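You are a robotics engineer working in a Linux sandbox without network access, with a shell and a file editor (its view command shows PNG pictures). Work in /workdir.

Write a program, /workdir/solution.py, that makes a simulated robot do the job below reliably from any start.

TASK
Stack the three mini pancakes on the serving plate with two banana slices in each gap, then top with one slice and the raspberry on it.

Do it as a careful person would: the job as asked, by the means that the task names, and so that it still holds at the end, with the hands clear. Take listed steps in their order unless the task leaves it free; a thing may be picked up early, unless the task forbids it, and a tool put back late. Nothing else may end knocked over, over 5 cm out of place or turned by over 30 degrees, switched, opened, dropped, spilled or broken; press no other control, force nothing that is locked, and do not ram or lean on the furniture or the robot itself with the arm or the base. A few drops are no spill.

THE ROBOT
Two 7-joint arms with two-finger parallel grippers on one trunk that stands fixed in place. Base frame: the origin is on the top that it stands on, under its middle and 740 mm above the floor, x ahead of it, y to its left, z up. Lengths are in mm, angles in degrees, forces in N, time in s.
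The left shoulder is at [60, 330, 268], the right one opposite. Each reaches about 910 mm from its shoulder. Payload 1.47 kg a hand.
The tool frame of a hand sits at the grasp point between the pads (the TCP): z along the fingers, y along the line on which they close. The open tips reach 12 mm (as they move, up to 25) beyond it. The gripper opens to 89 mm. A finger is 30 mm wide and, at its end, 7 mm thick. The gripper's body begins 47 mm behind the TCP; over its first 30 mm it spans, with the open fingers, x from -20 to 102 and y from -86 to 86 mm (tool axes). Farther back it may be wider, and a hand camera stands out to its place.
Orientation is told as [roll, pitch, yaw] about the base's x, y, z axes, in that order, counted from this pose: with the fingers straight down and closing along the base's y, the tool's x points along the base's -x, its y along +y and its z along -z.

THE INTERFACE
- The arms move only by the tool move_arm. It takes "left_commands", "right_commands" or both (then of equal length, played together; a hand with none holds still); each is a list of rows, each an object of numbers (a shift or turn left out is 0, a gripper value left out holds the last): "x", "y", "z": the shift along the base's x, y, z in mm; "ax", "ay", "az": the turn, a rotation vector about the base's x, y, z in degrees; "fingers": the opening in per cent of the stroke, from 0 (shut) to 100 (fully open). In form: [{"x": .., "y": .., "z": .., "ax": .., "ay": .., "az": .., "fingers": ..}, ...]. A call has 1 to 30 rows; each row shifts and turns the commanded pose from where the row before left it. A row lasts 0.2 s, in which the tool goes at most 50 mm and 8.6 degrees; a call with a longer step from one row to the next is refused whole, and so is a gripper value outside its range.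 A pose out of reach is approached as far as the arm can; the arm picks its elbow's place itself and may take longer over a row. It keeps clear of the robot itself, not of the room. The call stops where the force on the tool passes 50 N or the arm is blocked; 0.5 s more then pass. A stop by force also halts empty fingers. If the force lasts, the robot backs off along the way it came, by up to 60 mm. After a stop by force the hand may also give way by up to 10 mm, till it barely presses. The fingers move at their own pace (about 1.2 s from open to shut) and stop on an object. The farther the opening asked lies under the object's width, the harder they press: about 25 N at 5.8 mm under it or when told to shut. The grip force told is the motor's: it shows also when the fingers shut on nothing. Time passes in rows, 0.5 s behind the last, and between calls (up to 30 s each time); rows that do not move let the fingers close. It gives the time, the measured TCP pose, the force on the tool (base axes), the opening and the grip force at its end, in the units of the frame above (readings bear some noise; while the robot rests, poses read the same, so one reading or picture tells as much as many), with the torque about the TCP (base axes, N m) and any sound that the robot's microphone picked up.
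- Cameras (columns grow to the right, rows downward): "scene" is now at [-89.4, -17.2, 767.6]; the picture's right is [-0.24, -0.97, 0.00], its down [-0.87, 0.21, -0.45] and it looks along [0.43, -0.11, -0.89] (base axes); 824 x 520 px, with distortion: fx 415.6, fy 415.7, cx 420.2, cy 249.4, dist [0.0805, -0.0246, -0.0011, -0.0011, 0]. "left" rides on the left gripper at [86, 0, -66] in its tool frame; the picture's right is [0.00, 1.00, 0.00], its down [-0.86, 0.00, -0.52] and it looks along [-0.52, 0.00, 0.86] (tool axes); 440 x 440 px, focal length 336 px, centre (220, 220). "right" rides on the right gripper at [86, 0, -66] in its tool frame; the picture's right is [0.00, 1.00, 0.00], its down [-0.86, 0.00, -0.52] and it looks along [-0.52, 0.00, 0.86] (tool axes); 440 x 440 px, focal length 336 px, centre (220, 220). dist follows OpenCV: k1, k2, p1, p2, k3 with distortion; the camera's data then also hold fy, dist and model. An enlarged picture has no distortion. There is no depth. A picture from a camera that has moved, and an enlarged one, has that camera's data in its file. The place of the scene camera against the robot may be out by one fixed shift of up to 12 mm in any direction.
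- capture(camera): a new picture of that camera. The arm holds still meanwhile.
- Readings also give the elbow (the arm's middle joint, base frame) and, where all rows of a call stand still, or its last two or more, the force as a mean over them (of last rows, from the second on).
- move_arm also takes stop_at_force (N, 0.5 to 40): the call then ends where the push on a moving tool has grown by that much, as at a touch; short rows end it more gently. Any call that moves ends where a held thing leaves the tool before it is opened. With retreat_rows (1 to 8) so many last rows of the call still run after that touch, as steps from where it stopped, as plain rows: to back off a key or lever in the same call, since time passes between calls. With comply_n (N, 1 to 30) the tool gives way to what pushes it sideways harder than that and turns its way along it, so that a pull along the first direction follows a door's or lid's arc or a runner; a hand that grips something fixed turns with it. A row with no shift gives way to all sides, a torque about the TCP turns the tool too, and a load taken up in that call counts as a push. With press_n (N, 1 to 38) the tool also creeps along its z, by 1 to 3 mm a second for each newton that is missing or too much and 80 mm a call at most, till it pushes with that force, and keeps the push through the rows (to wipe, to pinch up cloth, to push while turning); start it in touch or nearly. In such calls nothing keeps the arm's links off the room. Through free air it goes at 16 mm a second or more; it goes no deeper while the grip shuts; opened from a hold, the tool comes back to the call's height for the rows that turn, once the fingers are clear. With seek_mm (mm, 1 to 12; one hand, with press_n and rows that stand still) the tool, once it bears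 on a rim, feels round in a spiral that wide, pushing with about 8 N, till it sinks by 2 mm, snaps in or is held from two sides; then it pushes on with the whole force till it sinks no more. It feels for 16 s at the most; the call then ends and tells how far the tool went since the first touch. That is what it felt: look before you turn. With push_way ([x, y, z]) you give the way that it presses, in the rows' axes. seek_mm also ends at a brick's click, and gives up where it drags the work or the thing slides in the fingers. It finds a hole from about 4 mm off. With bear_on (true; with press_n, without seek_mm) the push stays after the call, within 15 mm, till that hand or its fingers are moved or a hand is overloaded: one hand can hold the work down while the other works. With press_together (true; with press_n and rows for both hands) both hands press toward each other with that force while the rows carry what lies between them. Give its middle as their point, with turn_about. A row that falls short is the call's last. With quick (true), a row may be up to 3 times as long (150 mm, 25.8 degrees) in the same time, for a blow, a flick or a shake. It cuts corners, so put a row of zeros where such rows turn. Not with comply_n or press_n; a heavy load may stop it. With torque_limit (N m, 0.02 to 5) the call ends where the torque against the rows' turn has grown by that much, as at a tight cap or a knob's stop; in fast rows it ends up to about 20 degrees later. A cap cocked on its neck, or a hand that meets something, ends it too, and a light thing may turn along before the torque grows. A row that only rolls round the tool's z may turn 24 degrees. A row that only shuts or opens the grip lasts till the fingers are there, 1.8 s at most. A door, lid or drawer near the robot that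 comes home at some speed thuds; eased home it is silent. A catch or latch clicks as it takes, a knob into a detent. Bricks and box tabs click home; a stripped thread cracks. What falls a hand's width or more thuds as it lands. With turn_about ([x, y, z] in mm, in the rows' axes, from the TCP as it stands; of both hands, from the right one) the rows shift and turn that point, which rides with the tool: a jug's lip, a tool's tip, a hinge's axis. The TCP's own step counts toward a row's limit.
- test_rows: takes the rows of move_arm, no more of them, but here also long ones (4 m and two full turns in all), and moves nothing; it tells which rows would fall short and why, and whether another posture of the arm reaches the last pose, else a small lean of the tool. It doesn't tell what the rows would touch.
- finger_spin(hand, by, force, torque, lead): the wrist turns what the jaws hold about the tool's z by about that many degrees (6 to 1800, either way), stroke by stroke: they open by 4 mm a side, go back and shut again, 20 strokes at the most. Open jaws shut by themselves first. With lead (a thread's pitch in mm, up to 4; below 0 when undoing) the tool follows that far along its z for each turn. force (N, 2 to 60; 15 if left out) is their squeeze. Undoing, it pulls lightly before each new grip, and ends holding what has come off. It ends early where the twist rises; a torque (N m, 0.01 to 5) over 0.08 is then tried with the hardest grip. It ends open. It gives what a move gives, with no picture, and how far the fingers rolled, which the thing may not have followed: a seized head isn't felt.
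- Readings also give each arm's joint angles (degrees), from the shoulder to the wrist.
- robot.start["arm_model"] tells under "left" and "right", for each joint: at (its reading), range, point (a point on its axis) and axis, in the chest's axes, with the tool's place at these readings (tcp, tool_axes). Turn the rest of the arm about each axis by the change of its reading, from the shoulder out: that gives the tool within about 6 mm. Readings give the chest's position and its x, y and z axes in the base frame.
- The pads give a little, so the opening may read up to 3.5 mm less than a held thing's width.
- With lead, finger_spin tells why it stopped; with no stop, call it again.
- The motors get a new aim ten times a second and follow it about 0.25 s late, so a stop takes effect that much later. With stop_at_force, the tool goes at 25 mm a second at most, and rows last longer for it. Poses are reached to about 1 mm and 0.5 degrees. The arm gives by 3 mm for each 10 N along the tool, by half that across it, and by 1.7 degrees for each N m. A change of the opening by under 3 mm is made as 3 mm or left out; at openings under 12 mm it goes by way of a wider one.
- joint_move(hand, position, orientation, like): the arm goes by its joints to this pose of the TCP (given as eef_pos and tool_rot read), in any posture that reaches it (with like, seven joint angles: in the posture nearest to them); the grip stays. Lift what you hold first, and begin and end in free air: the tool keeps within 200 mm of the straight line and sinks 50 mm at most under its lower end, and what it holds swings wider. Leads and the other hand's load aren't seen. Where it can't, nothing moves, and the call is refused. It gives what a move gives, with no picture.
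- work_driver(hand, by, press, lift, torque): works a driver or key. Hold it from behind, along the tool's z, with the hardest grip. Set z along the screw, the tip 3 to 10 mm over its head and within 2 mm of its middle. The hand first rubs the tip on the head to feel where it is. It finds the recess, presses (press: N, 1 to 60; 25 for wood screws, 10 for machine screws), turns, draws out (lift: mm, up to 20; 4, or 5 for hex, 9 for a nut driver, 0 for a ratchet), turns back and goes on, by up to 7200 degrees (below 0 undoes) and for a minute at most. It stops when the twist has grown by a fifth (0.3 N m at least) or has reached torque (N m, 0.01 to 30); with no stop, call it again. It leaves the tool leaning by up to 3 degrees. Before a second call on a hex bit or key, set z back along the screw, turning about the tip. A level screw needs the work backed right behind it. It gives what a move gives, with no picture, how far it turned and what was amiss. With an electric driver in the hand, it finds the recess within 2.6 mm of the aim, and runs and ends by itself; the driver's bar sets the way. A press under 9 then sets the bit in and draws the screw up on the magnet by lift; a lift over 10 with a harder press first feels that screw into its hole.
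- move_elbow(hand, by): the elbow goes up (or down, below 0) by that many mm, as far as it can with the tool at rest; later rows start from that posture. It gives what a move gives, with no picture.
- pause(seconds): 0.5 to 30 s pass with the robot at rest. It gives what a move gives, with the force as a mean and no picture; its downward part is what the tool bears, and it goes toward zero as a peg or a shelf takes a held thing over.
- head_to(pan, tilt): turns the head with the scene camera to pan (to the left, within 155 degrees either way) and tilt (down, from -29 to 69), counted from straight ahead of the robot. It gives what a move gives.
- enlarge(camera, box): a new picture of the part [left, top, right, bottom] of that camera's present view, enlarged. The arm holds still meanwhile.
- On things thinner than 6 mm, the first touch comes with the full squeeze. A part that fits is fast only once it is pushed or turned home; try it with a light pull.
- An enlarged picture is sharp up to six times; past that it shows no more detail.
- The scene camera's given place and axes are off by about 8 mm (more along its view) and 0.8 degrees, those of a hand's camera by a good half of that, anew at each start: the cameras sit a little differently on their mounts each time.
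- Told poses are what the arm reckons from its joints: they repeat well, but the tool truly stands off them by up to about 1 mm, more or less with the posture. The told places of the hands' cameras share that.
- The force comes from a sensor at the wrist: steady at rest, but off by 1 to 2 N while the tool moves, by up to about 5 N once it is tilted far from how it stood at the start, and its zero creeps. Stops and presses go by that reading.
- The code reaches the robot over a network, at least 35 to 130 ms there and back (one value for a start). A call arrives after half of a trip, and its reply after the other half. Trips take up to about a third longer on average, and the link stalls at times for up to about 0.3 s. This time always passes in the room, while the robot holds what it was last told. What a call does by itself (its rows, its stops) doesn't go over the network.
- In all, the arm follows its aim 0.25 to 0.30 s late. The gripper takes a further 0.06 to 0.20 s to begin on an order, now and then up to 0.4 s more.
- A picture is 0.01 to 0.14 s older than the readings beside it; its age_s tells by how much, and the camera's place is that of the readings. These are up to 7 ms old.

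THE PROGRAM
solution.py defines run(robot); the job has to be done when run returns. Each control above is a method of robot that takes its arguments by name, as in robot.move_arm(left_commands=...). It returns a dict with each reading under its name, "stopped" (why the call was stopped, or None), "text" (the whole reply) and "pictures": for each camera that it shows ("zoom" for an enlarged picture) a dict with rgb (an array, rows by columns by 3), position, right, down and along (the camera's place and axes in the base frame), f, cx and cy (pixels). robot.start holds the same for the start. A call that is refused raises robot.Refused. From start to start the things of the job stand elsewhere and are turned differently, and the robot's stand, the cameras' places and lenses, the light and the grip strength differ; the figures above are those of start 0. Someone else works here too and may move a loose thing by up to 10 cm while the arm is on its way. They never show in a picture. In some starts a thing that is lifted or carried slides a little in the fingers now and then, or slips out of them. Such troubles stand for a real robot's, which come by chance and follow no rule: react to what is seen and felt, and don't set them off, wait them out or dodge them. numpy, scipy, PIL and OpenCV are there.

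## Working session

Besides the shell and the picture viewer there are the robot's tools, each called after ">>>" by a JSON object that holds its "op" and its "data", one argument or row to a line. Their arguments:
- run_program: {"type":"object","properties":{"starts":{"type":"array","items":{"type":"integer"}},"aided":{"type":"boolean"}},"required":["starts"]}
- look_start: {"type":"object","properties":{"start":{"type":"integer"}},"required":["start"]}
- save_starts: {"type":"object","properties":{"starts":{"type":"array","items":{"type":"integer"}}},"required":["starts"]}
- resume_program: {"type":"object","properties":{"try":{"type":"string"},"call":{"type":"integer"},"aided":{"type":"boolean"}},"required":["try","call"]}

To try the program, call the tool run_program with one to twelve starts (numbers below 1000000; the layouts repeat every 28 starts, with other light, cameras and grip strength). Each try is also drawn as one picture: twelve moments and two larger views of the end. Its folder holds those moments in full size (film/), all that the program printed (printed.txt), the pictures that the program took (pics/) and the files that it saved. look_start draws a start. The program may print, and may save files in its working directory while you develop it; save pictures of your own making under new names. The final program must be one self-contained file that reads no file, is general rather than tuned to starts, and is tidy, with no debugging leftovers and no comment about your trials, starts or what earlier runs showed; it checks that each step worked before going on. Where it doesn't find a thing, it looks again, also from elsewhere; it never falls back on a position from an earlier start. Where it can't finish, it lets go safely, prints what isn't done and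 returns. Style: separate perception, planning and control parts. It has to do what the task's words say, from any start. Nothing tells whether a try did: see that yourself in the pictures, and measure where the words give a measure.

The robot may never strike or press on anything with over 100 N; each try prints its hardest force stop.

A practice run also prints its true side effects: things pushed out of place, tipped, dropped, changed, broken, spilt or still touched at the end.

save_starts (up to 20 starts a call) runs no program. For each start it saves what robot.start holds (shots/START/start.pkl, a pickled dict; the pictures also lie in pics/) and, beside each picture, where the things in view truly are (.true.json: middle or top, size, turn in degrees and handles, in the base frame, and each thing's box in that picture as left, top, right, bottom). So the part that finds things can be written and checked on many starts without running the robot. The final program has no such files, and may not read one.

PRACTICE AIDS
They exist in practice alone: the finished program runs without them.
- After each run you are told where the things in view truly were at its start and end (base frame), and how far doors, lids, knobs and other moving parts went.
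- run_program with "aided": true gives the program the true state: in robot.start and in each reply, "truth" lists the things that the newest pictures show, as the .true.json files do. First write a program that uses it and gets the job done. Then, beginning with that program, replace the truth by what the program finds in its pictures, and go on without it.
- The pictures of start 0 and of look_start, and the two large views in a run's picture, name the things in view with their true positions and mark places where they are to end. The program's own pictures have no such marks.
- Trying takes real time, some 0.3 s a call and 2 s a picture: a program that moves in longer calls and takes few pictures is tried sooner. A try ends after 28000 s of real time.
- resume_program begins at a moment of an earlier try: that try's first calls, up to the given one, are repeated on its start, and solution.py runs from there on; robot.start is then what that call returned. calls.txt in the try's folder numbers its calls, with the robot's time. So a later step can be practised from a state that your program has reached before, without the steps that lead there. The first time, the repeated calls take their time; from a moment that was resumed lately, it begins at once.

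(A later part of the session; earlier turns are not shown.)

>>> {"op": "run_program", "data": {
  "starts": [0,17,25,1,20,21],
  "aided": true
}}

```text
start 0: the program ran to its end; ended at 299 s after 245 calls; force stops 0; side effects: none; picture: runs/018_start0/film.png
truly, at the start (base frame, mm): mini pancake middle [231.0, 299.0, 17.0], turned -166.0 degrees; mini pancake middle [185.0, -48.0, 20.0], turned -20.0 degrees; mini pancake middle [340.0, 224.0, 20.0], turned -108.0 degrees; banana slice middle [185.0, -489.0, 19.0], turned 24.0 degrees; banana slice middle [324.0, -374.0, 19.0], turned 0.0 degrees; banana slice middle [361.0, -539.0, 19.0], turned 9.0 degrees; banana slice middle [195.0, -396.0, 19.0], turned -13.0 degrees; banana slice middle [219.0, -536.0, 19.0], turned -164.0 degrees; raspberry middle [269.0, -468.0, 23.0], turned 123.0 degrees; serving plate middle [247.0, -198.0, 21.0], turned -90.0 degrees; recipe card middle [525.0, -78.0, 133.0], turned -91.0 degrees; plating board middle [271.0, -138.0, 7.0], turned -90.0 degrees
truly, at the end (base frame, mm): mini pancake middle [231.0, 300.0, 16.0], turned -166.0 degrees; mini pancake middle [185.0, -48.0, 20.0], turned -20.0 degrees; mini pancake middle [340.0, 224.0, 20.0], turned -108.0 degrees; banana slice middle [185.0, -489.0, 19.0], turned 24.0 degrees; banana slice middle [324.0, -373.0, 19.0], turned 0.0 degrees; banana slice middle [360.0, -539.0, 19.0], turned 10.0 degrees; banana slice middle [195.0, -396.0, 19.0], turned -13.0 degrees; banana slice middle [220.0, -536.0, 19.0], turned -165.0 degrees; raspberry middle [268.0, -470.0, 23.0], turned 122.0 degrees; serving plate middle [247.0, -198.0, 21.0], turned -90.0 degrees

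start 17: the program ran to its end; ended at 321 s after 283 calls; force stops 0; side effects: none; picture: runs/018_start17/film.png
truly, at the start (base frame, mm): mini pancake middle [216.0, -3.0, 20.0], turned -38.0 degrees; mini pancake middle [189.0, 134.0, 20.0], turned 55.0 degrees; banana slice middle [235.0, -485.0, 19.0], turned -61.0 degrees; banana slice middle [304.0, -451.0, 19.0], turned -128.0 degrees; banana slice middle [195.0, -339.0, 19.0], turned 125.0 degrees; banana slice middle [321.0, -325.0, 19.0], turned 44.0 degrees; raspberry middle [373.0, -401.0, 23.0], turned 100.0 degrees; serving plate middle [249.0, -184.0, 21.0], turned 5.0 degrees; recipe card middle [528.0, -38.0, 133.0], turned -90.0 degrees; plating board middle [269.0, -91.0, 7.0], turned -88.0 degrees
truly, at the end (base frame, mm): mini pancake middle [216.0, -3.0, 20.0], turned -38.0 degrees; mini pancake middle [189.0, 134.0, 20.0], turned 55.0 degrees; banana slice middle [344.0, -499.0, 19.0], turned -179.0 degrees; banana slice middle [236.0, -486.0, 19.0], turned -62.0 degrees; banana slice middle [304.0, -452.0, 19.0], turned -128.0 degrees; banana slice middle [195.0, -339.0, 19.0], turned 125.0 degrees; banana slice middle [322.0, -327.0, 19.0], turned 45.0 degrees; raspberry middle [373.0, -401.0, 23.0], turned 101.0 degrees; serving plate middle [249.0, -184.0, 21.0], turned 5.0 degrees

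start 25: the program ran to its end; ended at 308 s after 268 calls; force stops 0; side effects: none; picture: runs/018_start25/film.png
truly, at the start (base frame, mm): mini pancake middle [186.0, -15.0, 20.0], turned 46.0 degrees; mini pancake middle [220.0, 219.0, 20.0], turned 24.0 degrees; mini pancake middle [280.0, 324.0, 20.0], turned 154.0 degrees; banana slice middle [214.0, -335.0, 19.0], turned -72.0 degrees; banana slice middle [359.0, -380.0, 19.0], turned -124.0 degrees; banana slice middle [370.0, -431.0, 19.0], turned -144.0 degrees; banana slice middle [275.0, -388.0, 19.0], turned -57.0 degrees; banana slice middle [264.0, -516.0, 19.0], turned -78.0 degrees; raspberry middle [201.0, -528.0, 23.0], turned 20.0 degrees; serving plate middle [278.0, -161.0, 21.0], turned -172.0 degrees; recipe card middle [528.0, -103.0, 133.0], turned -88.0 degrees; plating board middle [275.0, -98.0, 7.0], turned -89.0 degrees
truly, at the end (base frame, mm): mini pancake middle [186.0, -15.0, 20.0], turned 46.0 degrees; mini pancake middle [220.0, 219.0, 20.0], turned 24.0 degrees; mini pancake middle [280.0, 324.0, 20.0], turned 154.0 degrees; banana slice middle [214.0, -335.0, 19.0], turned -72.0 degrees; banana slice middle [359.0, -380.0, 19.0], turned -124.0 degrees; banana slice middle [369.0, -430.0, 19.0], turned -144.0 degrees; banana slice middle [275.0, -391.0, 19.0], turned -60.0 degrees; banana slice middle [264.0, -517.0, 19.0], turned -79.0 degrees; raspberry middle [200.0, -552.0, 8.0], turned -11.0 degrees; serving plate middle [278.0, -161.0, 21.0], turned -172.0 degrees

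start 1: the program ran to its end; ended at 387 s after 329 calls; force stops 0; side effects: none; picture: runs/018_start1/film.png
truly, at the start (base frame, mm): mini pancake middle [234.0, 175.0, 20.0], turned 112.0 degrees; mini pancake middle [372.0, 206.0, 20.0], turned -24.0 degrees; mini pancake middle [243.0, 281.0, 20.0], turned 20.0 degrees; banana slice middle [406.0, -539.0, 19.0], turned 63.0 degrees; banana slice middle [434.0, -454.0, 19.0], turned 31.0 degrees; banana slice middle [291.0, -519.0, 19.0], turned -134.0 degrees; banana slice middle [306.0, -439.0, 19.0], turned -61.0 degrees; banana slice middle [374.0, -415.0, 19.0], turned 45.0 degrees; raspberry middle [402.0, -338.0, 23.0], turned -113.0 degrees; serving plate middle [359.0, -129.0, 21.0], turned 7.0 degrees; recipe card middle [574.0, -119.0, 133.0], turned -90.0 degrees; plating board middle [329.0, -117.0, 7.0], turned -88.0 degrees
truly, at the end (base frame, mm): mini pancake middle [234.0, 175.0, 20.0], turned 112.0 degrees; mini pancake middle [372.0, 206.0, 20.0], turned -24.0 degrees; mini pancake middle [243.0, 281.0, 20.0], turned 20.0 degrees; banana slice middle [406.0, -539.0, 19.0], turned 63.0 degrees; banana slice middle [435.0, -454.0, 19.0], turned 31.0 degrees; banana slice middle [291.0, -519.0, 19.0], turned -135.0 degrees; banana slice middle [306.0, -440.0, 19.0], turned -61.0 degrees; banana slice middle [373.0, -414.0, 19.0], turned 46.0 degrees; raspberry middle [402.0, -338.0, 23.0], turned -114.0 degrees; serving plate middle [359.0, -129.0, 21.0], turned 7.0 degrees

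start 20: the program ran to its end; ended at 401 s after 353 calls; force stops 0; side effects: none; picture: runs/018_start20/film.png
truly, at the start (base frame, mm): mini pancake middle [217.0, 36.0, 20.0], turned -104.0 degrees; mini pancake middle [335.0, 182.0, 20.0], turned -81.0 degrees; mini pancake middle [221.0, 331.0, 20.0], turned 121.0 degrees; banana slice middle [347.0, -409.0, 19.0], turned 118.0 degrees; banana slice middle [198.0, -498.0, 19.0], turned 167.0 degrees; banana slice middle [284.0, -377.0, 19.0], turned 129.0 degrees; banana slice middle [360.0, -357.0, 19.0], turned 114.0 degrees; banana slice middle [297.0, -505.0, 19.0], turned -105.0 degrees; serving plate middle [244.0, -151.0, 21.0], turned -93.0 degrees; recipe card middle [526.0, -86.0, 133.0], turned -90.0 degrees; plating board middle [271.0, -92.0, 7.0], turned -93.0 degrees
truly, at the end (base frame, mm): mini pancake middle [217.0, 36.0, 20.0], turned -104.0 degrees; mini pancake middle [335.0, 182.0, 20.0], turned -81.0 degrees; mini pancake middle [221.0, 331.0, 20.0], turned 121.0 degrees; banana slice middle [348.0, -410.0, 19.0], turned 119.0 degrees; banana slice middle [199.0, -499.0, 19.0], turned 168.0 degrees; banana slice middle [287.0, -378.0, 19.0], turned 127.0 degrees; banana slice middle [361.0, -357.0, 19.0], turned 112.0 degrees; banana slice middle [299.0, -506.0, 19.0], turned -105.0 degrees; raspberry middle [274.0, -449.0, 23.0], turned -67.0 degrees; serving plate middle [244.0, -151.0, 21.0], turned -93.0 degrees

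start 21: the program ran to its end; ended at 416 s after 337 calls; force stops 0; side effects: none; picture: runs/018_start21/film.png
truly, at the start (base frame, mm): mini pancake middle [274.0, 167.0, 20.0], turned -29.0 degrees; mini pancake middle [342.0, 268.0, 20.0], turned 164.0 degrees; mini pancake middle [432.0, 135.0, 20.0], turned 121.0 degrees; banana slice middle [437.0, -471.0, 19.0], turned 122.0 degrees; banana slice middle [367.0, -392.0, 19.0], turned 157.0 degrees; banana slice middle [383.0, -549.0, 19.0], turned 12.0 degrees; banana slice middle [260.0, -496.0, 19.0], turned -33.0 degrees; banana slice middle [268.0, -556.0, 19.0], turned -73.0 degrees; raspberry middle [434.0, -424.0, 23.0], turned 76.0 degrees; serving plate middle [339.0, -135.0, 21.0], turned 115.0 degrees; recipe card middle [576.0, -136.0, 133.0], turned -90.0 degrees; plating board middle [333.0, -132.0, 7.0], turned -90.0 degrees
truly, at the end (base frame, mm): mini pancake middle [274.0, 167.0, 20.0], turned -29.0 degrees; mini pancake middle [342.0, 268.0, 20.0], turned 164.0 degrees; mini pancake middle [432.0, 135.0, 20.0], turned 121.0 degrees; banana slice middle [443.0, -483.0, 19.0], turned 108.0 degrees; banana slice middle [368.0, -394.0, 19.0], turned 159.0 degrees; banana slice middle [382.0, -549.0, 19.0], turned 11.0 degrees; banana slice middle [261.0, -497.0, 19.0], turned -32.0 degrees; banana slice middle [268.0, -556.0, 19.0], turned -74.0 degrees; raspberry middle [434.0, -424.0, 23.0], turned 75.0 degrees; serving plate middle [339.0, -135.0, 21.0], turned 115.0 degrees
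```

```bash
cd /workdir && for d in runs/018_*; do echo $d; cat $d/log.txt | cut -c1-300; done
```

```text
runs/018_start0
ban 0.65 25.4 0.53 0.23 0.47 0.40LEV[0.4, 0.3, 0.5][25.9, 25.9, 25.9] 0.83 | 0.6 0.6 0.6 1.4 0.9 0.6 | [0, 0, 0] 0
ban 0.25 25.8 0.07 0.13 0.03 0.90 | 0.7 0.9 0.3 0.6 0.3 0.7 | [0, 0, 0] 0
ban 0.45 26.6 0.20 0.57 | 0.5 0.8 1.0 0.2 0.0 0.4 | [1, 0, 0] 0
ban 0.25 25.4 0.13 0.10 0.03 0.07 0.77 | 0.4 1.1 0.9 0.7 1.0 0.9 | [0, 0, 0] 0
ban 0.25 25.8 0.07 0.20 0.03 0.87 | 0.9 1.2 0.9 0.6 1.3 0.9 | [-1, 0, 0] 0
ban 0.45 26.2 0.43 0.20 0.53 | 0.8 0.9 0.6 0.4 0.7 0.2 | [0, 0, -1] 0
ras 0.25 20.6 0.03 0.10 0.60 | 0.4 0.2 0.3 0.1 0.6 0.5 | [0, 0, 0] 0
ras 0.45 19.8 0.10 0.07 0.03 0.07 0.80 | 1.2 0.9 1.0 0.5 0.8 1.4 | [0, -1, 0] 0
runs/018_start1
ban 0.65 25.8 0.07 0.00 0.00 0.70 | 1.2 0.7 0.5 1.3 0.9 0.8 | [1, 0, 0] 0
ban 0.45 26.2 0.37 0.10 0.77 | 0.5 0.6 0.4 0.0 0.4 0.8 | [0, -1, 0] 1
ban 0.25 26.6 0.03 0.43 | 0.4 0.7 0.2 1.0 0.7 0.0 | [0, 0, -1] 0
ban 0.45 25.0 0.07 0.10 0.07 0.33 0.37 1.17 | 0.9 1.4 0.8 1.7 1.4 1.0 | [1, 1, 0] 0
ban 0.25 26.6 0.07 0.43 | 0.5 0.0 0.7 0.8 0.8 0.1 | [0, -1, 0] 0
ban 0.65 25.8 0.03 0.03 0.00 0.87 | 0.6 0.9 0.5 1.1 1.0 0.5 | [-1, 0, 0] 0
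ban 0.25 26.2 0.00 0.03 0.47 | 0.4 0.3 0.4 0.5 0.7 0.5 | [1, 0, 0] 0
ban 0.45 26.2 0.10 0.33 0.47 | 0.0 0.8 0.3 0.8 0.8 0.4 | [-1, -1, 1] 0
ban 0.45 25.8 0.03 0.10 0.03 0.80 | 1.1 0.8 0.7 0.9 0.6 0.8 | [0, 0, 0] 1
ban 0.45 27.0 0.50 | 0.5 0.2 0.6 0.4 0.3 0.4 | [0, 0, 0] 0
ras 0.65 19.0 0.07 0.03 0.07 0.63 0.43 0.60 1.60 | 1.4 1.7 1.6 1.4 1.3 1.0 | [1, 0, 0] 0
ras 0.25 20.6 0.10 0.07 0.70 | 0.0 0.6 0.9 0.1 0.6 0.4 | [0, -1, 0] 1
runs/018_start17
ban 0.65 25.0 0.07 0.10 0.07 0.43 0.53 0.77 | 0.8 0.8 0.7 0.5 0.4 1.1 | [0, 0, 0] 1
ban 0.45 26.6 0.03 0.87 | 0.4 0.2 0.9 0.3 0.3 0.3 | [-1, 0, 0] 0
ban 0.65 25.4 0.07 0.30 0.43 0.60 1.03 | 0.6 0.1 0.7 1.0 1.2 0.8 | [0, 0, 0] 0
ban 0.25 26.6 0.03 0.50 | 0.4 0.7 0.2 0.8 0.7 0.4 | [-1, 0, 0] 0
ban 0.25 26.6 0.10 0.43 | 0.4 0.7 0.9 0.9 0.0 0.2 | [1, 0, 0] 1
ban 0.45 25.8 0.00 0.03 0.07 1.17 | 0.5 1.0 1.0 0.4 0.9 0.8 | [-1, 0, 0] 0
ban 0.45 26.2 0.10 0.00 0.50 | 0.3 0.5 0.3 0.4 0.5 0.7 | [0, 0, 0] 0
ban 0.65 25.4 0.03 0.03 0.07 0.07 0.90 | 0.6 0.7 0.8 1.1 0.8 1.4 | [0, 0, 0] 0
ras 0.25 20.6 0.07 0.07 0.77 | 0.3 0.1 0.9 0.3 0.8 0.1 | [0, 0, 0] 0
ras 0.65 19.8 0.03 0.03 0.07 0.03 1.03 | 1.3 0.9 0.7 0.9 0.9 0.7 | [1, 0, 0] 0
runs/018_start20
ban 0.25 25.8 0.03 0.07 0.03 0.53 | 0.5 1.3 0.6 0.1 0.7 1.3 | [0, -1, 0] 1
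ban 0.65 26.2 0.17 0.03 0.70 | 0.2 0.3 0.5 1.0 0.5 0.6 | [0, 1, 0] 1
ban 0.25 26.6 0.13 0.40 | 0.8 0.7 0.5 1.3 0.5 0.1 | [-1, -1, 0] 0
ban 0.25 25.8 0.03 0.07 0.00 0.60 | 0.8 0.9 0.1 0.3 0.5 0.7 | [1, 0, 0] 0
ban 0.25 26.2 0.10 0.10 0.90 | 0.3 0.9 0.9 0.7 1.0 1.0 | [-1, 0, 0] 0
ban 0.45 25.8 0.03 0.37 0.37 0.73 | 0.6 0.6 1.1 0.2 0.6 0.1 | [-1, 0, 0] 0
ban 0.45 25.0 0.40 0.00 0.27 0.27EV[0.0, 0.4, 0.4][25.6, 25.6, 25.6] 0.40 0.73 | 0.9 0.4 0.0 0.9 0.6 0.5 | [0, 0, 0] 0
ban 0.45 25.4 0.00 0.10 0.03 0.03 1.13 | 0.6 0.6 0.5 0.8 0.4 1.3 | [0, 0, 0] 0
ban 0.25 27.0 0.47 | 0.5 0.6 0.8 0.8 0.9 0.0 | [0, -1, 1] 0
ban 0.45 25.4 0.03 0.07 0.27 0.43 0.50 | 0.8 0.3 1.2 0.2 0.5 0.9 | [0, 0, -1] 0
ras 0.65 19.4 0.00 0.07 0.03 0.00 0.53 1.03 | 0.9 0.6 1.0 0.5 0.9 0.6 | [0, 0, 0] 0
ras 0.65 19.8 0.10 0.00 0.43 0.50 1.00 | 1.0 0.6 0.7 1.3 1.0 1.0 | [1, -1, 0] 0
runs/018_start21
ban 0.65 25.0 0.07 0.50 0.03 0.47 0.30 0.80 | 1.0 0.7 0.9 0.7 0.2 1.4 | [13, 0, 7] 0
ban 0.45 25.8 0.07 0.03 0.30 0.57 | 0.6 0.0 1.0 1.1 0.6 0.3 | [-1, 0, 0] 0
ban 0.45 25.8 0.07 0.03 0.03 0.80 | 0.8 0.3 0.8 0.9 0.8 0.7 | [0, 0, 0] 0
ban 0.25 27.0 0.40 | 0.1 0.1 0.4 0.5 1.0 0.2 | [0, 0, 0] 0
ban 0.25 25.4 0.23 0.10 0.20 4.70EV[13.6, 0.1, 0.4][23.2, 25.7, 26.0] 0.97 | 0.7 0.4 1.0 0.3 0.7 1.1 | [0, 0, 0] 0
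ban 0.25 25.8 0.07 0.00 0.07 0.70 | 1.1 1.1 0.6 0.7 0.9 1.1 | [0, 1, 1] 0
ban 0.25 27.0 0.43 | 0.8 0.9 0.4 0.4 0.7 0.3 | [0, -1, 0] 0
ban 0.25 26.2 0.17 0.10 0.27 | 0.2 0.2 0.1 0.4 0.7 0.6 | [0, 0, 1] 0
ban 0.65 25.4 0.13 0.07 0.57 0.43LEV[0.1, 0.7, 0.5][26.0, 26.0, 26.0] 0.90 | 0.9 0.8 0.9 0.4 1.1 0.6 | [0, 0, -1] 1
ban 0.65 25.4 0.07 0.10 0.03 0.00 0.87 | 1.0 1.0 1.2 0.4 0.3 0.8 | [0, 0, 0] 0
ras 0.45 21.0 0.10 0.47 | 0.3 0.7 0.4 0.2 0.9 0.3 | [0, -1, 0] 0
ras 0.45 20.2 0.00 0.13 0.03 0.70 | 0.8 0.0 0.3 0.7 0.7 0.5 | [0, -1, 0] 0
runs/018_start25
ban 0.65 25.8 0.07 0.13 0.03 0.87 | 0.8 1.1 1.2 0.6 1.1 0.5 | [-1, 0, 0] 0
ban 0.65 25.4 0.33 0.10 0.43 0.23LEV[0.1, 0.4, 0.2][25.5, 26.1, 26.1] 0.70 | 0.5 0.4 0.2 0.4 0.7 0.8 | [0, 0, 0] 0
ban 0.65 25.8 0.07 0.03 0.53 0.70 | 0.2 0.9 0.3 0.5 1.2 0.6 | [-1, 1, 0] 0
ban 0.45 25.8 0.37 0.20 0.37 0.60 | 0.6 0.8 0.3 0.7 0.4 0.3 | [0, 0, 0] 0
ban 0.65 25.0 0.03 0.13 0.10 0.13 0.53 0.87 | 0.8 0.5 0.2 0.4 0.9 0.6 | [0, 1, 0] 0
ban 0.45 26.2 0.20 0.37 0.47 | 0.8 1.1 0.1 0.2 0.3 0.9 | [0, 0, 0] 1
ban 0.65 25.4 0.13 0.40 0.57 0.60 1.07 | 0.8 1.0 0.7 0.7 1.0 1.0 | [0, 0, 0] 0
ban 0.25 26.6 0.00 0.50 | 0.3 0.7 0.8 0.1 0.6 0.7 | [-1, 0, 0] 0
ras 0.25 20.6 0.10 0.17 0.43 | 0.3 0.3 0.2 0.9 0.1 0.5 | [1, 0, 0] 0
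```

```bash
cd /workdir && cat > dev/sheet.py <<'EOF'
import pickle,sys,numpy as np,cv2
def sheet(ims,cols,size,out,labels=None):
    ims=[cv2.resize(np.ascontiguousarray(i),(size,size),interpolation=cv2.INTER_AREA) for i in ims]
    if labels:
        for i,l in zip(ims,labels): cv2.putText(i,str(l),(3,12),0,0.42,(0,255,255),1,cv2.LINE_AA)
    while len(ims)%cols: ims.append(np.zeros_like(ims[0]))
    cv2.imwrite(out,np.vstack([np.hstack(ims[k:k+cols]) for k in range(0,len(ims),cols)])[...,::-1])
if __name__=='__main__':
    L=pickle.load(open(sys.argv[1],'rb')); idx=eval(sys.argv[2])
    sheet([L[i]['pic']['rgb'] for i in idx],int(sys.argv[3]),int(sys.argv[4]),'view/a.png',[f"{i} {L[i]['tag']}" for i in idx])
EOF
python3 dev/sheet.py runs/006_start0/log.pkl "list(range(0,16))+[26,27,33,68]" 5 330
```

```text
Traceback (most recent call last):
  File "/workdir/dev/sheet.py", line 10, in <module>
    sheet([L[i]['pic']['rgb'] for i in idx],int(sys.argv[3]),int(sys.argv[4]),'view/a.png',[f"{i} {L[i]['tag']}" for i in idx])
           ~^^^
IndexError: list index out of range
```

View /workdir/view/a.png

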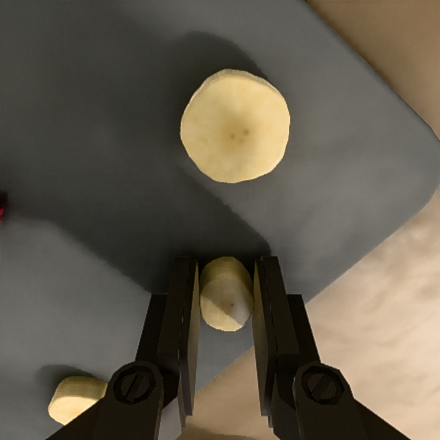

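```bash
cd /workdir; ls; ls dev runs; cat dev/p0_head.py
```

```text
dev
pics
runs
shots
solution.py
start0
view
dev:
an3.py
an4.py
an5.py
exp_base.py
exp_fast.py
exp_grip.py
exp_grip2.py
exp_grip3.py
exp_grip4.py
exp_grip5.py
exp_grip6.py
explib.py
mont.py
p0_head.py
p2_plan.py
p3_ctrl.py
sheet.py
stub_job.py

runs:
003_start1
004_start1
005_start0
005_start1
006_start0
006_start1
007_start0
008_start0
008_start13
008_start8
009_start0
009_start10
009_start20
009_start8
010_start0
010_start20
010_start8
011_start0
012_start0
013_start0
013_start1
013_start11
013_start13
013_start14
013_start20
013_start21
013_start4
013_start6
013_start8
014_start0
015_start0
015_start11
015_start14
015_start17
015_start19
015_start22
015_start24
015_start25
015_start4
015_start6
016_start0
016_start11
016_start17
016_start20
016_start25
016_start4
016_start6
017_start0
017_start17
017_start20
018_start0
018_start1
018_start17
018_start20
018_start21
018_start25
"""Stacks three mini pancakes with banana slices between them and a raspberry on top.

Lengths are in mm, angles in degrees, forces in N; places are in the robot's base frame.
Parts: the things and the hand's geometry, perception, planning, control, the job.
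"""
from dataclasses import dataclass, field, replace
from itertools import product

import cv2
import numpy as np
from scipy import ndimage
from scipy.optimize import least_squares
from scipy.spatial.transform import Rotation

UP = np.array([0.0, 0.0, 1.0])


# ======================================================================================
# The things and the hand's geometry
# ======================================================================================

@dataclass(frozen=True)
class Kind:
    """A sort of round thing. `squeeze` is the opening at which the fingers hold it lightly."""
    name: str
    radius: float
    height: float
    squeeze: float = 0.0


PANCAKE = Kind("pancake", 29.0, 11.0, 52.0)
SLICE = Kind("banana slice", 13.3, 10.0, 23.5)
BERRY = Kind("raspberry", 10.2, 18.0, 18.0)
PLATE = Kind("plate", 85.0, 14.0)
RECIPE = [(PANCAKE, 1), (SLICE, 2), (PANCAKE, 1), (SLICE, 2), (PANCAKE, 1), (SLICE, 1), (BERRY, 1)]

BOARD_HALF = np.array([120.0, 430.0])
BOARD_TOP = 14.0
PLATE_FLOOR = 5.0           # the plate's well, above its foot
CARD_GAP = 20.0             # the recipe card's foot stands at least this far behind the board
CARD_SLOPE = 0.7            # and the card leans back by this much per mm of height

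STROKE = 89.0
FINGER_HALF = 15.0


@dataclass(eq=False)
class Thing:
    kind: Kind
    centre: np.ndarray
    normal: np.ndarray = field(default_factory=UP.copy)

    @property
    def lean(self):
        return np.degrees(np.arccos(np.clip(self.normal[2], -1, 1)))

    @property
    def half_height(self):
        lean = np.radians(self.lean)
        return self.kind.height / 2 * abs(np.cos(lean)) + self.kind.radius * np.sin(lean)

    @property
    def top(self):
        return self.centre[2] + self.half_height

    @property
    def bottom(self):
        return self.centre[2] - self.half_height


def lying(kind, place, support):
    """A thing of this kind that lies flat at `place` on a support of that height."""
    return Thing(kind, np.array([place[0], place[1], support + kind.height / 2]))


@dataclass
class Board:
    centre: np.ndarray
    turn: float

    def local(self, points):
        offset = np.asarray(points)[..., :2] - self.centre
        return np.stack([offset @ heading(self.turn)[:2], offset @ heading(self.turn + 90)[:2]], -1)

    def outside(self, points):
        """How far the points lie outside the board's outline (below 0: inside)."""
        over = np.abs(self.local(points)) - BOARD_HALF
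        return np.linalg.norm(np.maximum(over, 0), axis=-1) + np.minimum(over.max(-1), 0)


@dataclass(frozen=True, eq=False)
class Pose:
    """A tool pose with a level closing line. The camera's side points to `azimuth`;
    a `tilt` above 0 leans the wrist to that side."""
    place: np.ndarray
    azimuth: float
    tilt: float = 0.0

    @property
    def axes(self):
        out, tilt = heading(self.azimuth), np.radians(self.tilt)
        x = out * np.cos(tilt) - UP * np.sin(tilt)
        z = -out * np.sin(tilt) - UP * np.cos(tilt)
        return np.column_stack([x, heading(self.azimuth - 90), z])

    def shifted(self, shift):
        return replace(self, place=self.place + shift)


def heading(angle):
    return np.array([np.cos(np.radians(angle)), np.sin(np.radians(angle)), 0.0])


def bearing(vector):
    return np.degrees(np.arctan2(vector[1], vector[0]))


def wrap(angle):
    return (angle + 180.0) % 360.0 - 180.0


def unit(vector):
    return vector / np.linalg.norm(vector, axis=-1, keepdims=True)


def apart(a, b):
    """The level distance between two places."""
    return float(np.hypot(a[0] - b[0], a[1] - b[1]))


def tip_reach(opening):
    """How far the finger tips stand beyond the TCP; they ride on links 55 mm long."""
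    return np.sqrt(55.0 ** 2 - (opening / 2 - 9.0) ** 2) - 29.9


def finger_points(opening):
    """Points on the outline of both fingers' ends, in the tool frame."""
    tip, half = tip_reach(opening), opening / 2
    return np.array([(x, side * (half + out), tip - back)
                     for side in (-1, 1) for x in np.linspace(-FINGER_HALF, FINGER_HALF, 5)
                     for out, back in ((0, 0), (7, 0), (0, 12), (9, 12))])


def hand_points(opening):
    """Points on the outline of the rest of the hand and the wrist, in the tool frame."""
    tip, half = tip_reach(opening), opening / 2
    links = [(x, side * (half + out), tip - back) for side in (-1, 1) for x in (-17, 17)
             for out, back in ((14, 25), (26, 42), (42, 60))]
    camera = [(x, y, -47) for x in (40, 70, 102) for y in (-16, 16)]
    body = [(radius * np.cos(a), radius * np.sin(a), z) for a in np.arange(8) * np.pi / 4
            for radius, z in ((28, -47), (55, -100), (60, -170), (75, -250))]
    return np.array(links + camera + body)
```

```bash
cd /workdir; cat dev/p2_plan.py
```

```text
# ======================================================================================
# Planning
# ======================================================================================

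TIP_GAP = 1.5               # the finger tips stay this far above the underside of what they take
SET_GAP = 0.6               # a thing is let go this far above its support
HOVER = 32.0                # height of the last look above a grasp or a place
TRAVEL_HEIGHT = 165.0       # an empty hand clears the finished stack at this height
PAIR_SPACING = 29.0         # between the middles of the two slices of a gap
WRIST_LENGTH = 247.0


@dataclass
class Scene:
    """What is known of the room."""
    board: Board
    plate: Thing
    loose: list
    layers: list = field(default_factory=list)

    @property
    def stacked(self):
        return [thing for layer in self.layers for thing in layer]

    @property
    def floor(self):
        return self.plate.bottom + PLATE_FLOOR

    def level(self, layer):
        """The height on which that layer of the recipe rests."""
        return self.floor + sum(kind.height for kind, _ in RECIPE[:layer])

    def ground(self, points):
        """The height of the table, the board or the plate's dish under the points."""
        height = np.where(self.board.outside(points) < 0, BOARD_TOP, 0.0)
        radius = np.linalg.norm(np.asarray(points)[..., :2] - self.plate.centre[:2], axis=-1)
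        dish = np.interp(radius, [55, PLATE.radius], [self.floor, self.plate.top])
        return np.where(radius < PLATE.radius, dish, height)

    def clearance(self, points, but=(), level=None):
        """The least distance from the points to anything but the given things.
        What ends below `level` is left out, as it carries the thing worked on."""
        level = -1.0 if level is None else level + 2.0
        gaps = []
        if level < 0:
            gaps.append(points[:, 2])
        if level < BOARD_TOP:
            gaps.append(np.maximum(self.board.outside(points), points[:, 2] - BOARD_TOP))
        behind = self.board.local(points)[:, 0] - BOARD_HALF[0] - CARD_GAP
        gaps.append((points[:, 2] * CARD_SLOPE - behind) * 0.8)
        for thing in [self.plate] + self.loose + self.stacked:
            if thing in but or thing.top < level:
                continue
            radius = np.linalg.norm(points[:, :2] - thing.centre[:2], axis=1)
            over = points[:, 2] - (self.ground(points) if thing is self.plate else thing.top)
            if thing is self.plate and level > self.floor:
                over = np.where(radius < 55, np.inf, over)
            gaps.append(np.maximum(radius - thing.kind.radius, over))
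        return min(gap.min() for gap in gaps)


@dataclass
class Transfer:
    """How one arm takes a thing and where it sets it down."""
    arm: object
    pick: Pose
    place: Pose
    cost: float = 0.0


def approach_opening(kind):
    return 2 * kind.radius + 14.0


def grasp_pose(thing, azimuth, tilt):
    """The pose in which the pads hold the thing across its middle, with their lowest corner
    just above its underside."""
    axes = Pose(thing.centre, azimuth, tilt).axes
    across = unit(np.cross(thing.normal, axes[:, 1]))
    across = across if across @ axes[:, 0] - across @ axes[:, 2] * np.sign(-axes[:, 0] @ thing.normal) > 0 else -across
    slant = np.degrees(np.arctan2(-axes[:, 0] @ thing.normal, -axes[:, 2] @ thing.normal))
    side, share = (1.0 if slant >= 0 else -1.0), 1 - abs(slant) / 45
    corner = (thing.centre + thing.normal * (TIP_GAP - thing.kind.height / 2)
              + across * side * max(FINGER_HALF * share * abs(share), -7.0))
    tip = corner - axes[:, 0] * side * FINGER_HALF
    return Pose(tip - axes[:, 2] * tip_reach(thing.kind.squeeze), azimuth, tilt)


def in_hand(thing, pose):
    """The thing as seen from the tool frame."""
    return Thing(thing.kind, pose.axes.T @ (thing.centre - pose.place), pose.axes.T @ thing.normal)


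def carried(held, pose):
    """Where a held thing is when the tool has that pose."""
    return Thing(held.kind, pose.place + pose.axes @ held.centre, pose.axes @ held.normal)


def setting_pose(held, target, azimuth, tilt):
    """The pose that brings a held thing just above the target's support, the fingers clear."""
    pose = Pose(np.zeros(3), azimuth, tilt)
    thing = carried(held, pose)
    tips = (finger_points(held.kind.squeeze) @ pose.axes.T)[:, 2].min()
    height = target.bottom + SET_GAP - min(thing.bottom, tips - 1.0)
    return pose.shifted(np.append(target.centre[:2] - thing.centre[:2], height))


def crowding(scene, pose, thing, opening, level):
    """The cost of how near the hand comes to other things; infinite where it would touch."""
    fingers = np.vstack([finger_points(opening), finger_points(thing.kind.squeeze)]) @ pose.axes.T + pose.place
    hand = hand_points(opening) @ pose.axes.T + pose.place
    near = scene.clearance(fingers, [thing], level)
    wide = scene.clearance(hand, [thing])
    if near < 1.0 or wide < 5.0 or fingers[:, 2].min() < 1.0:
        return np.inf
    return 12.0 / min(near, 12.0) - 1.0 + 50.0 / min(wide, 25.0) - 2.0


def strain(base, pose):
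    """The cost of how awkward a pose is for the arm that stands at `base`."""
    twist = abs(wrap(pose.azimuth - bearing(pose.place[:2] - base)))
    wrist = apart(pose.place - pose.axes[:, 2] * WRIST_LENGTH, base)
    if twist > 140 or not 150 < wrist < 715:
        return np.inf
    return (twist / 90) ** 2 + (max(215 - wrist, 0) / 25) ** 2 + (max(wrist - 560, 0) / 70) ** 2


def pick_options(scene, base, thing):
    """The ways to take the thing, as (cost, pose), cheapest first."""
    if thing.lean > 0:
        downhill = bearing(thing.normal)
        ways = [(azimuth, tilt) for azimuth in (downhill, downhill + 180) for tilt in range(-30, 31, 10)]
    else:
        outward = bearing(thing.centre[:2] - base)
        ways = product(outward + np.arange(-135, 136, 15), (0, 10, 20))
    options = []
    for azimuth, tilt in ways:
        pose = grasp_pose(thing, azimuth, tilt)
        slant = np.degrees(np.arccos(np.clip(-pose.axes[:, 2] @ thing.normal, -1, 1)))
        cost = strain(base, pose) + slant / 10
        if np.isfinite(cost):
            level = BOARD_TOP if thing.lean > 0 else thing.bottom
            cost += crowding(scene, pose, thing, approach_opening(thing.kind), level)
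        if np.isfinite(cost):
            options.append((cost, pose))
    return sorted(options, key=lambda option: option[0])


def place_options(scene, base, held, target):
    """The ways to set a held thing down at the target, as (cost, pose), cheapest first."""
    level_tilt = np.degrees(np.arctan2(-held.normal[0], -held.normal[2]))
    tilt = float(np.clip(level_tilt, -45, 22))
    rest = abs(level_tilt - tilt)
    if rest > 45:
        return []
    options = []
    for azimuth in bearing(target.centre[:2] - base) + np.arange(-135, 136, 15):
        pose = setting_pose(held, target, azimuth, tilt)
        cost = strain(base, pose) + rest / 10
        if np.isfinite(cost):
            cost += crowding(scene, pose, target, 2 * held.kind.radius + 8, target.bottom)
        if np.isfinite(cost):
            options.append((cost, pose))
    return sorted(options, key=lambda option: option[0])


def transfers(scene, arms, thing, target):
    """The ways for any of the arms to bring the thing to the target, cheapest first."""
    found = []
    for arm in arms:
        placings = {}
        for cost, pick in pick_options(scene, arm.base, thing)[:12]:
            held = in_hand(thing, pick)
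            key = round(held.normal[0], 2)
            if key not in placings:
                placings[key] = place_options(scene, arm.base, held, target)[:2]
            found += [Transfer(arm, pick, place, cost + more) for more, place in placings[key]]
    return sorted(found, key=lambda transfer: transfer.cost)


def free_spot(scene, thing, bases):
    """A clear place on the board near the thing, in easy reach of the arm next to it."""
    base = min(bases, key=lambda b: apart(b, thing.centre))
    others = [other for other in scene.loose + [scene.plate] if other is not thing]

    def cost(place):
        room = min(apart(place, other.centre) - other.kind.radius for other in others) - thing.kind.radius
        return (apart(place, thing.centre) + 8 * max(45 - room, 0)
                + 3 * max(260 - apart(place, base), 0) + 3 * max(apart(place, base) - 480, 0))

    board = scene.board
    places = [board.centre + heading(board.turn)[:2] * a + heading(board.turn + 90)[:2] * b
              for a in np.linspace(-1, 1, 9) * (BOARD_HALF[0] - 55)
              for b in np.linspace(-1, 1, 39) * (BOARD_HALF[1] - 55)]
    return lying(thing.kind, min(places, key=cost), BOARD_TOP)


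def next_target(scene, pair_direction):
    """Where the next thing of the recipe belongs, or None when the stack is complete."""
    layers = scene.layers
    unfinished = bool(layers) and len(layers[-1]) < RECIPE[len(layers) - 1][1]
    index = len(layers) - unfinished
    if index == len(RECIPE):
        return None
    kind, count = RECIPE[index]
    place = np.mean([thing.centre for thing in layers[index - 1]], 0) if index else scene.plate.centre
    if kind is PANCAKE and index:
        place = (place + layers[index - 2][0].centre) / 2
    if unfinished:
        first = layers[-1][0].centre
        place = first + heading(bearing(place - first)) * PAIR_SPACING
    elif count == 2:
        place = place + heading(pair_direction) * PAIR_SPACING / 2
    return lying(kind, place, scene.level(index))


def viewing_pose(pose, held):
    """A pose above a placing pose from which the camera sees past the held thing."""
    return pose.shifted(UP * (HOVER + 10) - heading(pose.azimuth) * (held.kind.radius + 22))


def route(base, start, goal, twist, step):
    """Poses from start to goal: straight, but bent round the arm's foot, rising early and
    sinking late. `twist` is the hand's turn against the arm at the start."""
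    length = apart(start.place, goal.place)
    goal_twist = wrap(goal.azimuth - bearing(goal.place[:2] - base))
    keep_off = [min(apart(pose.place, base), 260.0) for pose in (start, goal)]
    rise = goal.place[2] - start.place[2]
    ramp = max(1 - 100 / max(length, 1.0), 0.4) if length > 20 else 1.0

    def pose_at(share):
        offset = start.place[:2] + share * (goal.place[:2] - start.place[:2]) - base
        if length > 20:
            offset = unit(offset) * max(np.linalg.norm(offset), np.interp(share, [0, 1], keep_off))
        height = np.interp(share, [0, ramp] if rise > 0 else [1 - ramp, 1], [0, rise])
        return Pose(np.append(base + offset, start.place[2] + height),
                    bearing(offset) + twist + share * (goal_twist - twist),
                    start.tilt + share * (goal.tilt - start.tilt))

    shares = np.linspace(0, 1, 61)
    poses = [pose_at(share) for share in shares]
    effort = np.cumsum([0] + [max(np.linalg.norm(b.place - a.place) / step,
                                  np.hypot(wrap(b.azimuth - a.azimuth), b.tilt - a.tilt) / 7.5)
                              for a, b in zip(poses, poses[1:])])
    marks = np.linspace(0, effort[-1], max(int(np.ceil(effort[-1])), 1) + 1)[1:-1]
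    return [pose_at(share) for share in np.interp(marks, effort, shares)] + [goal]
```

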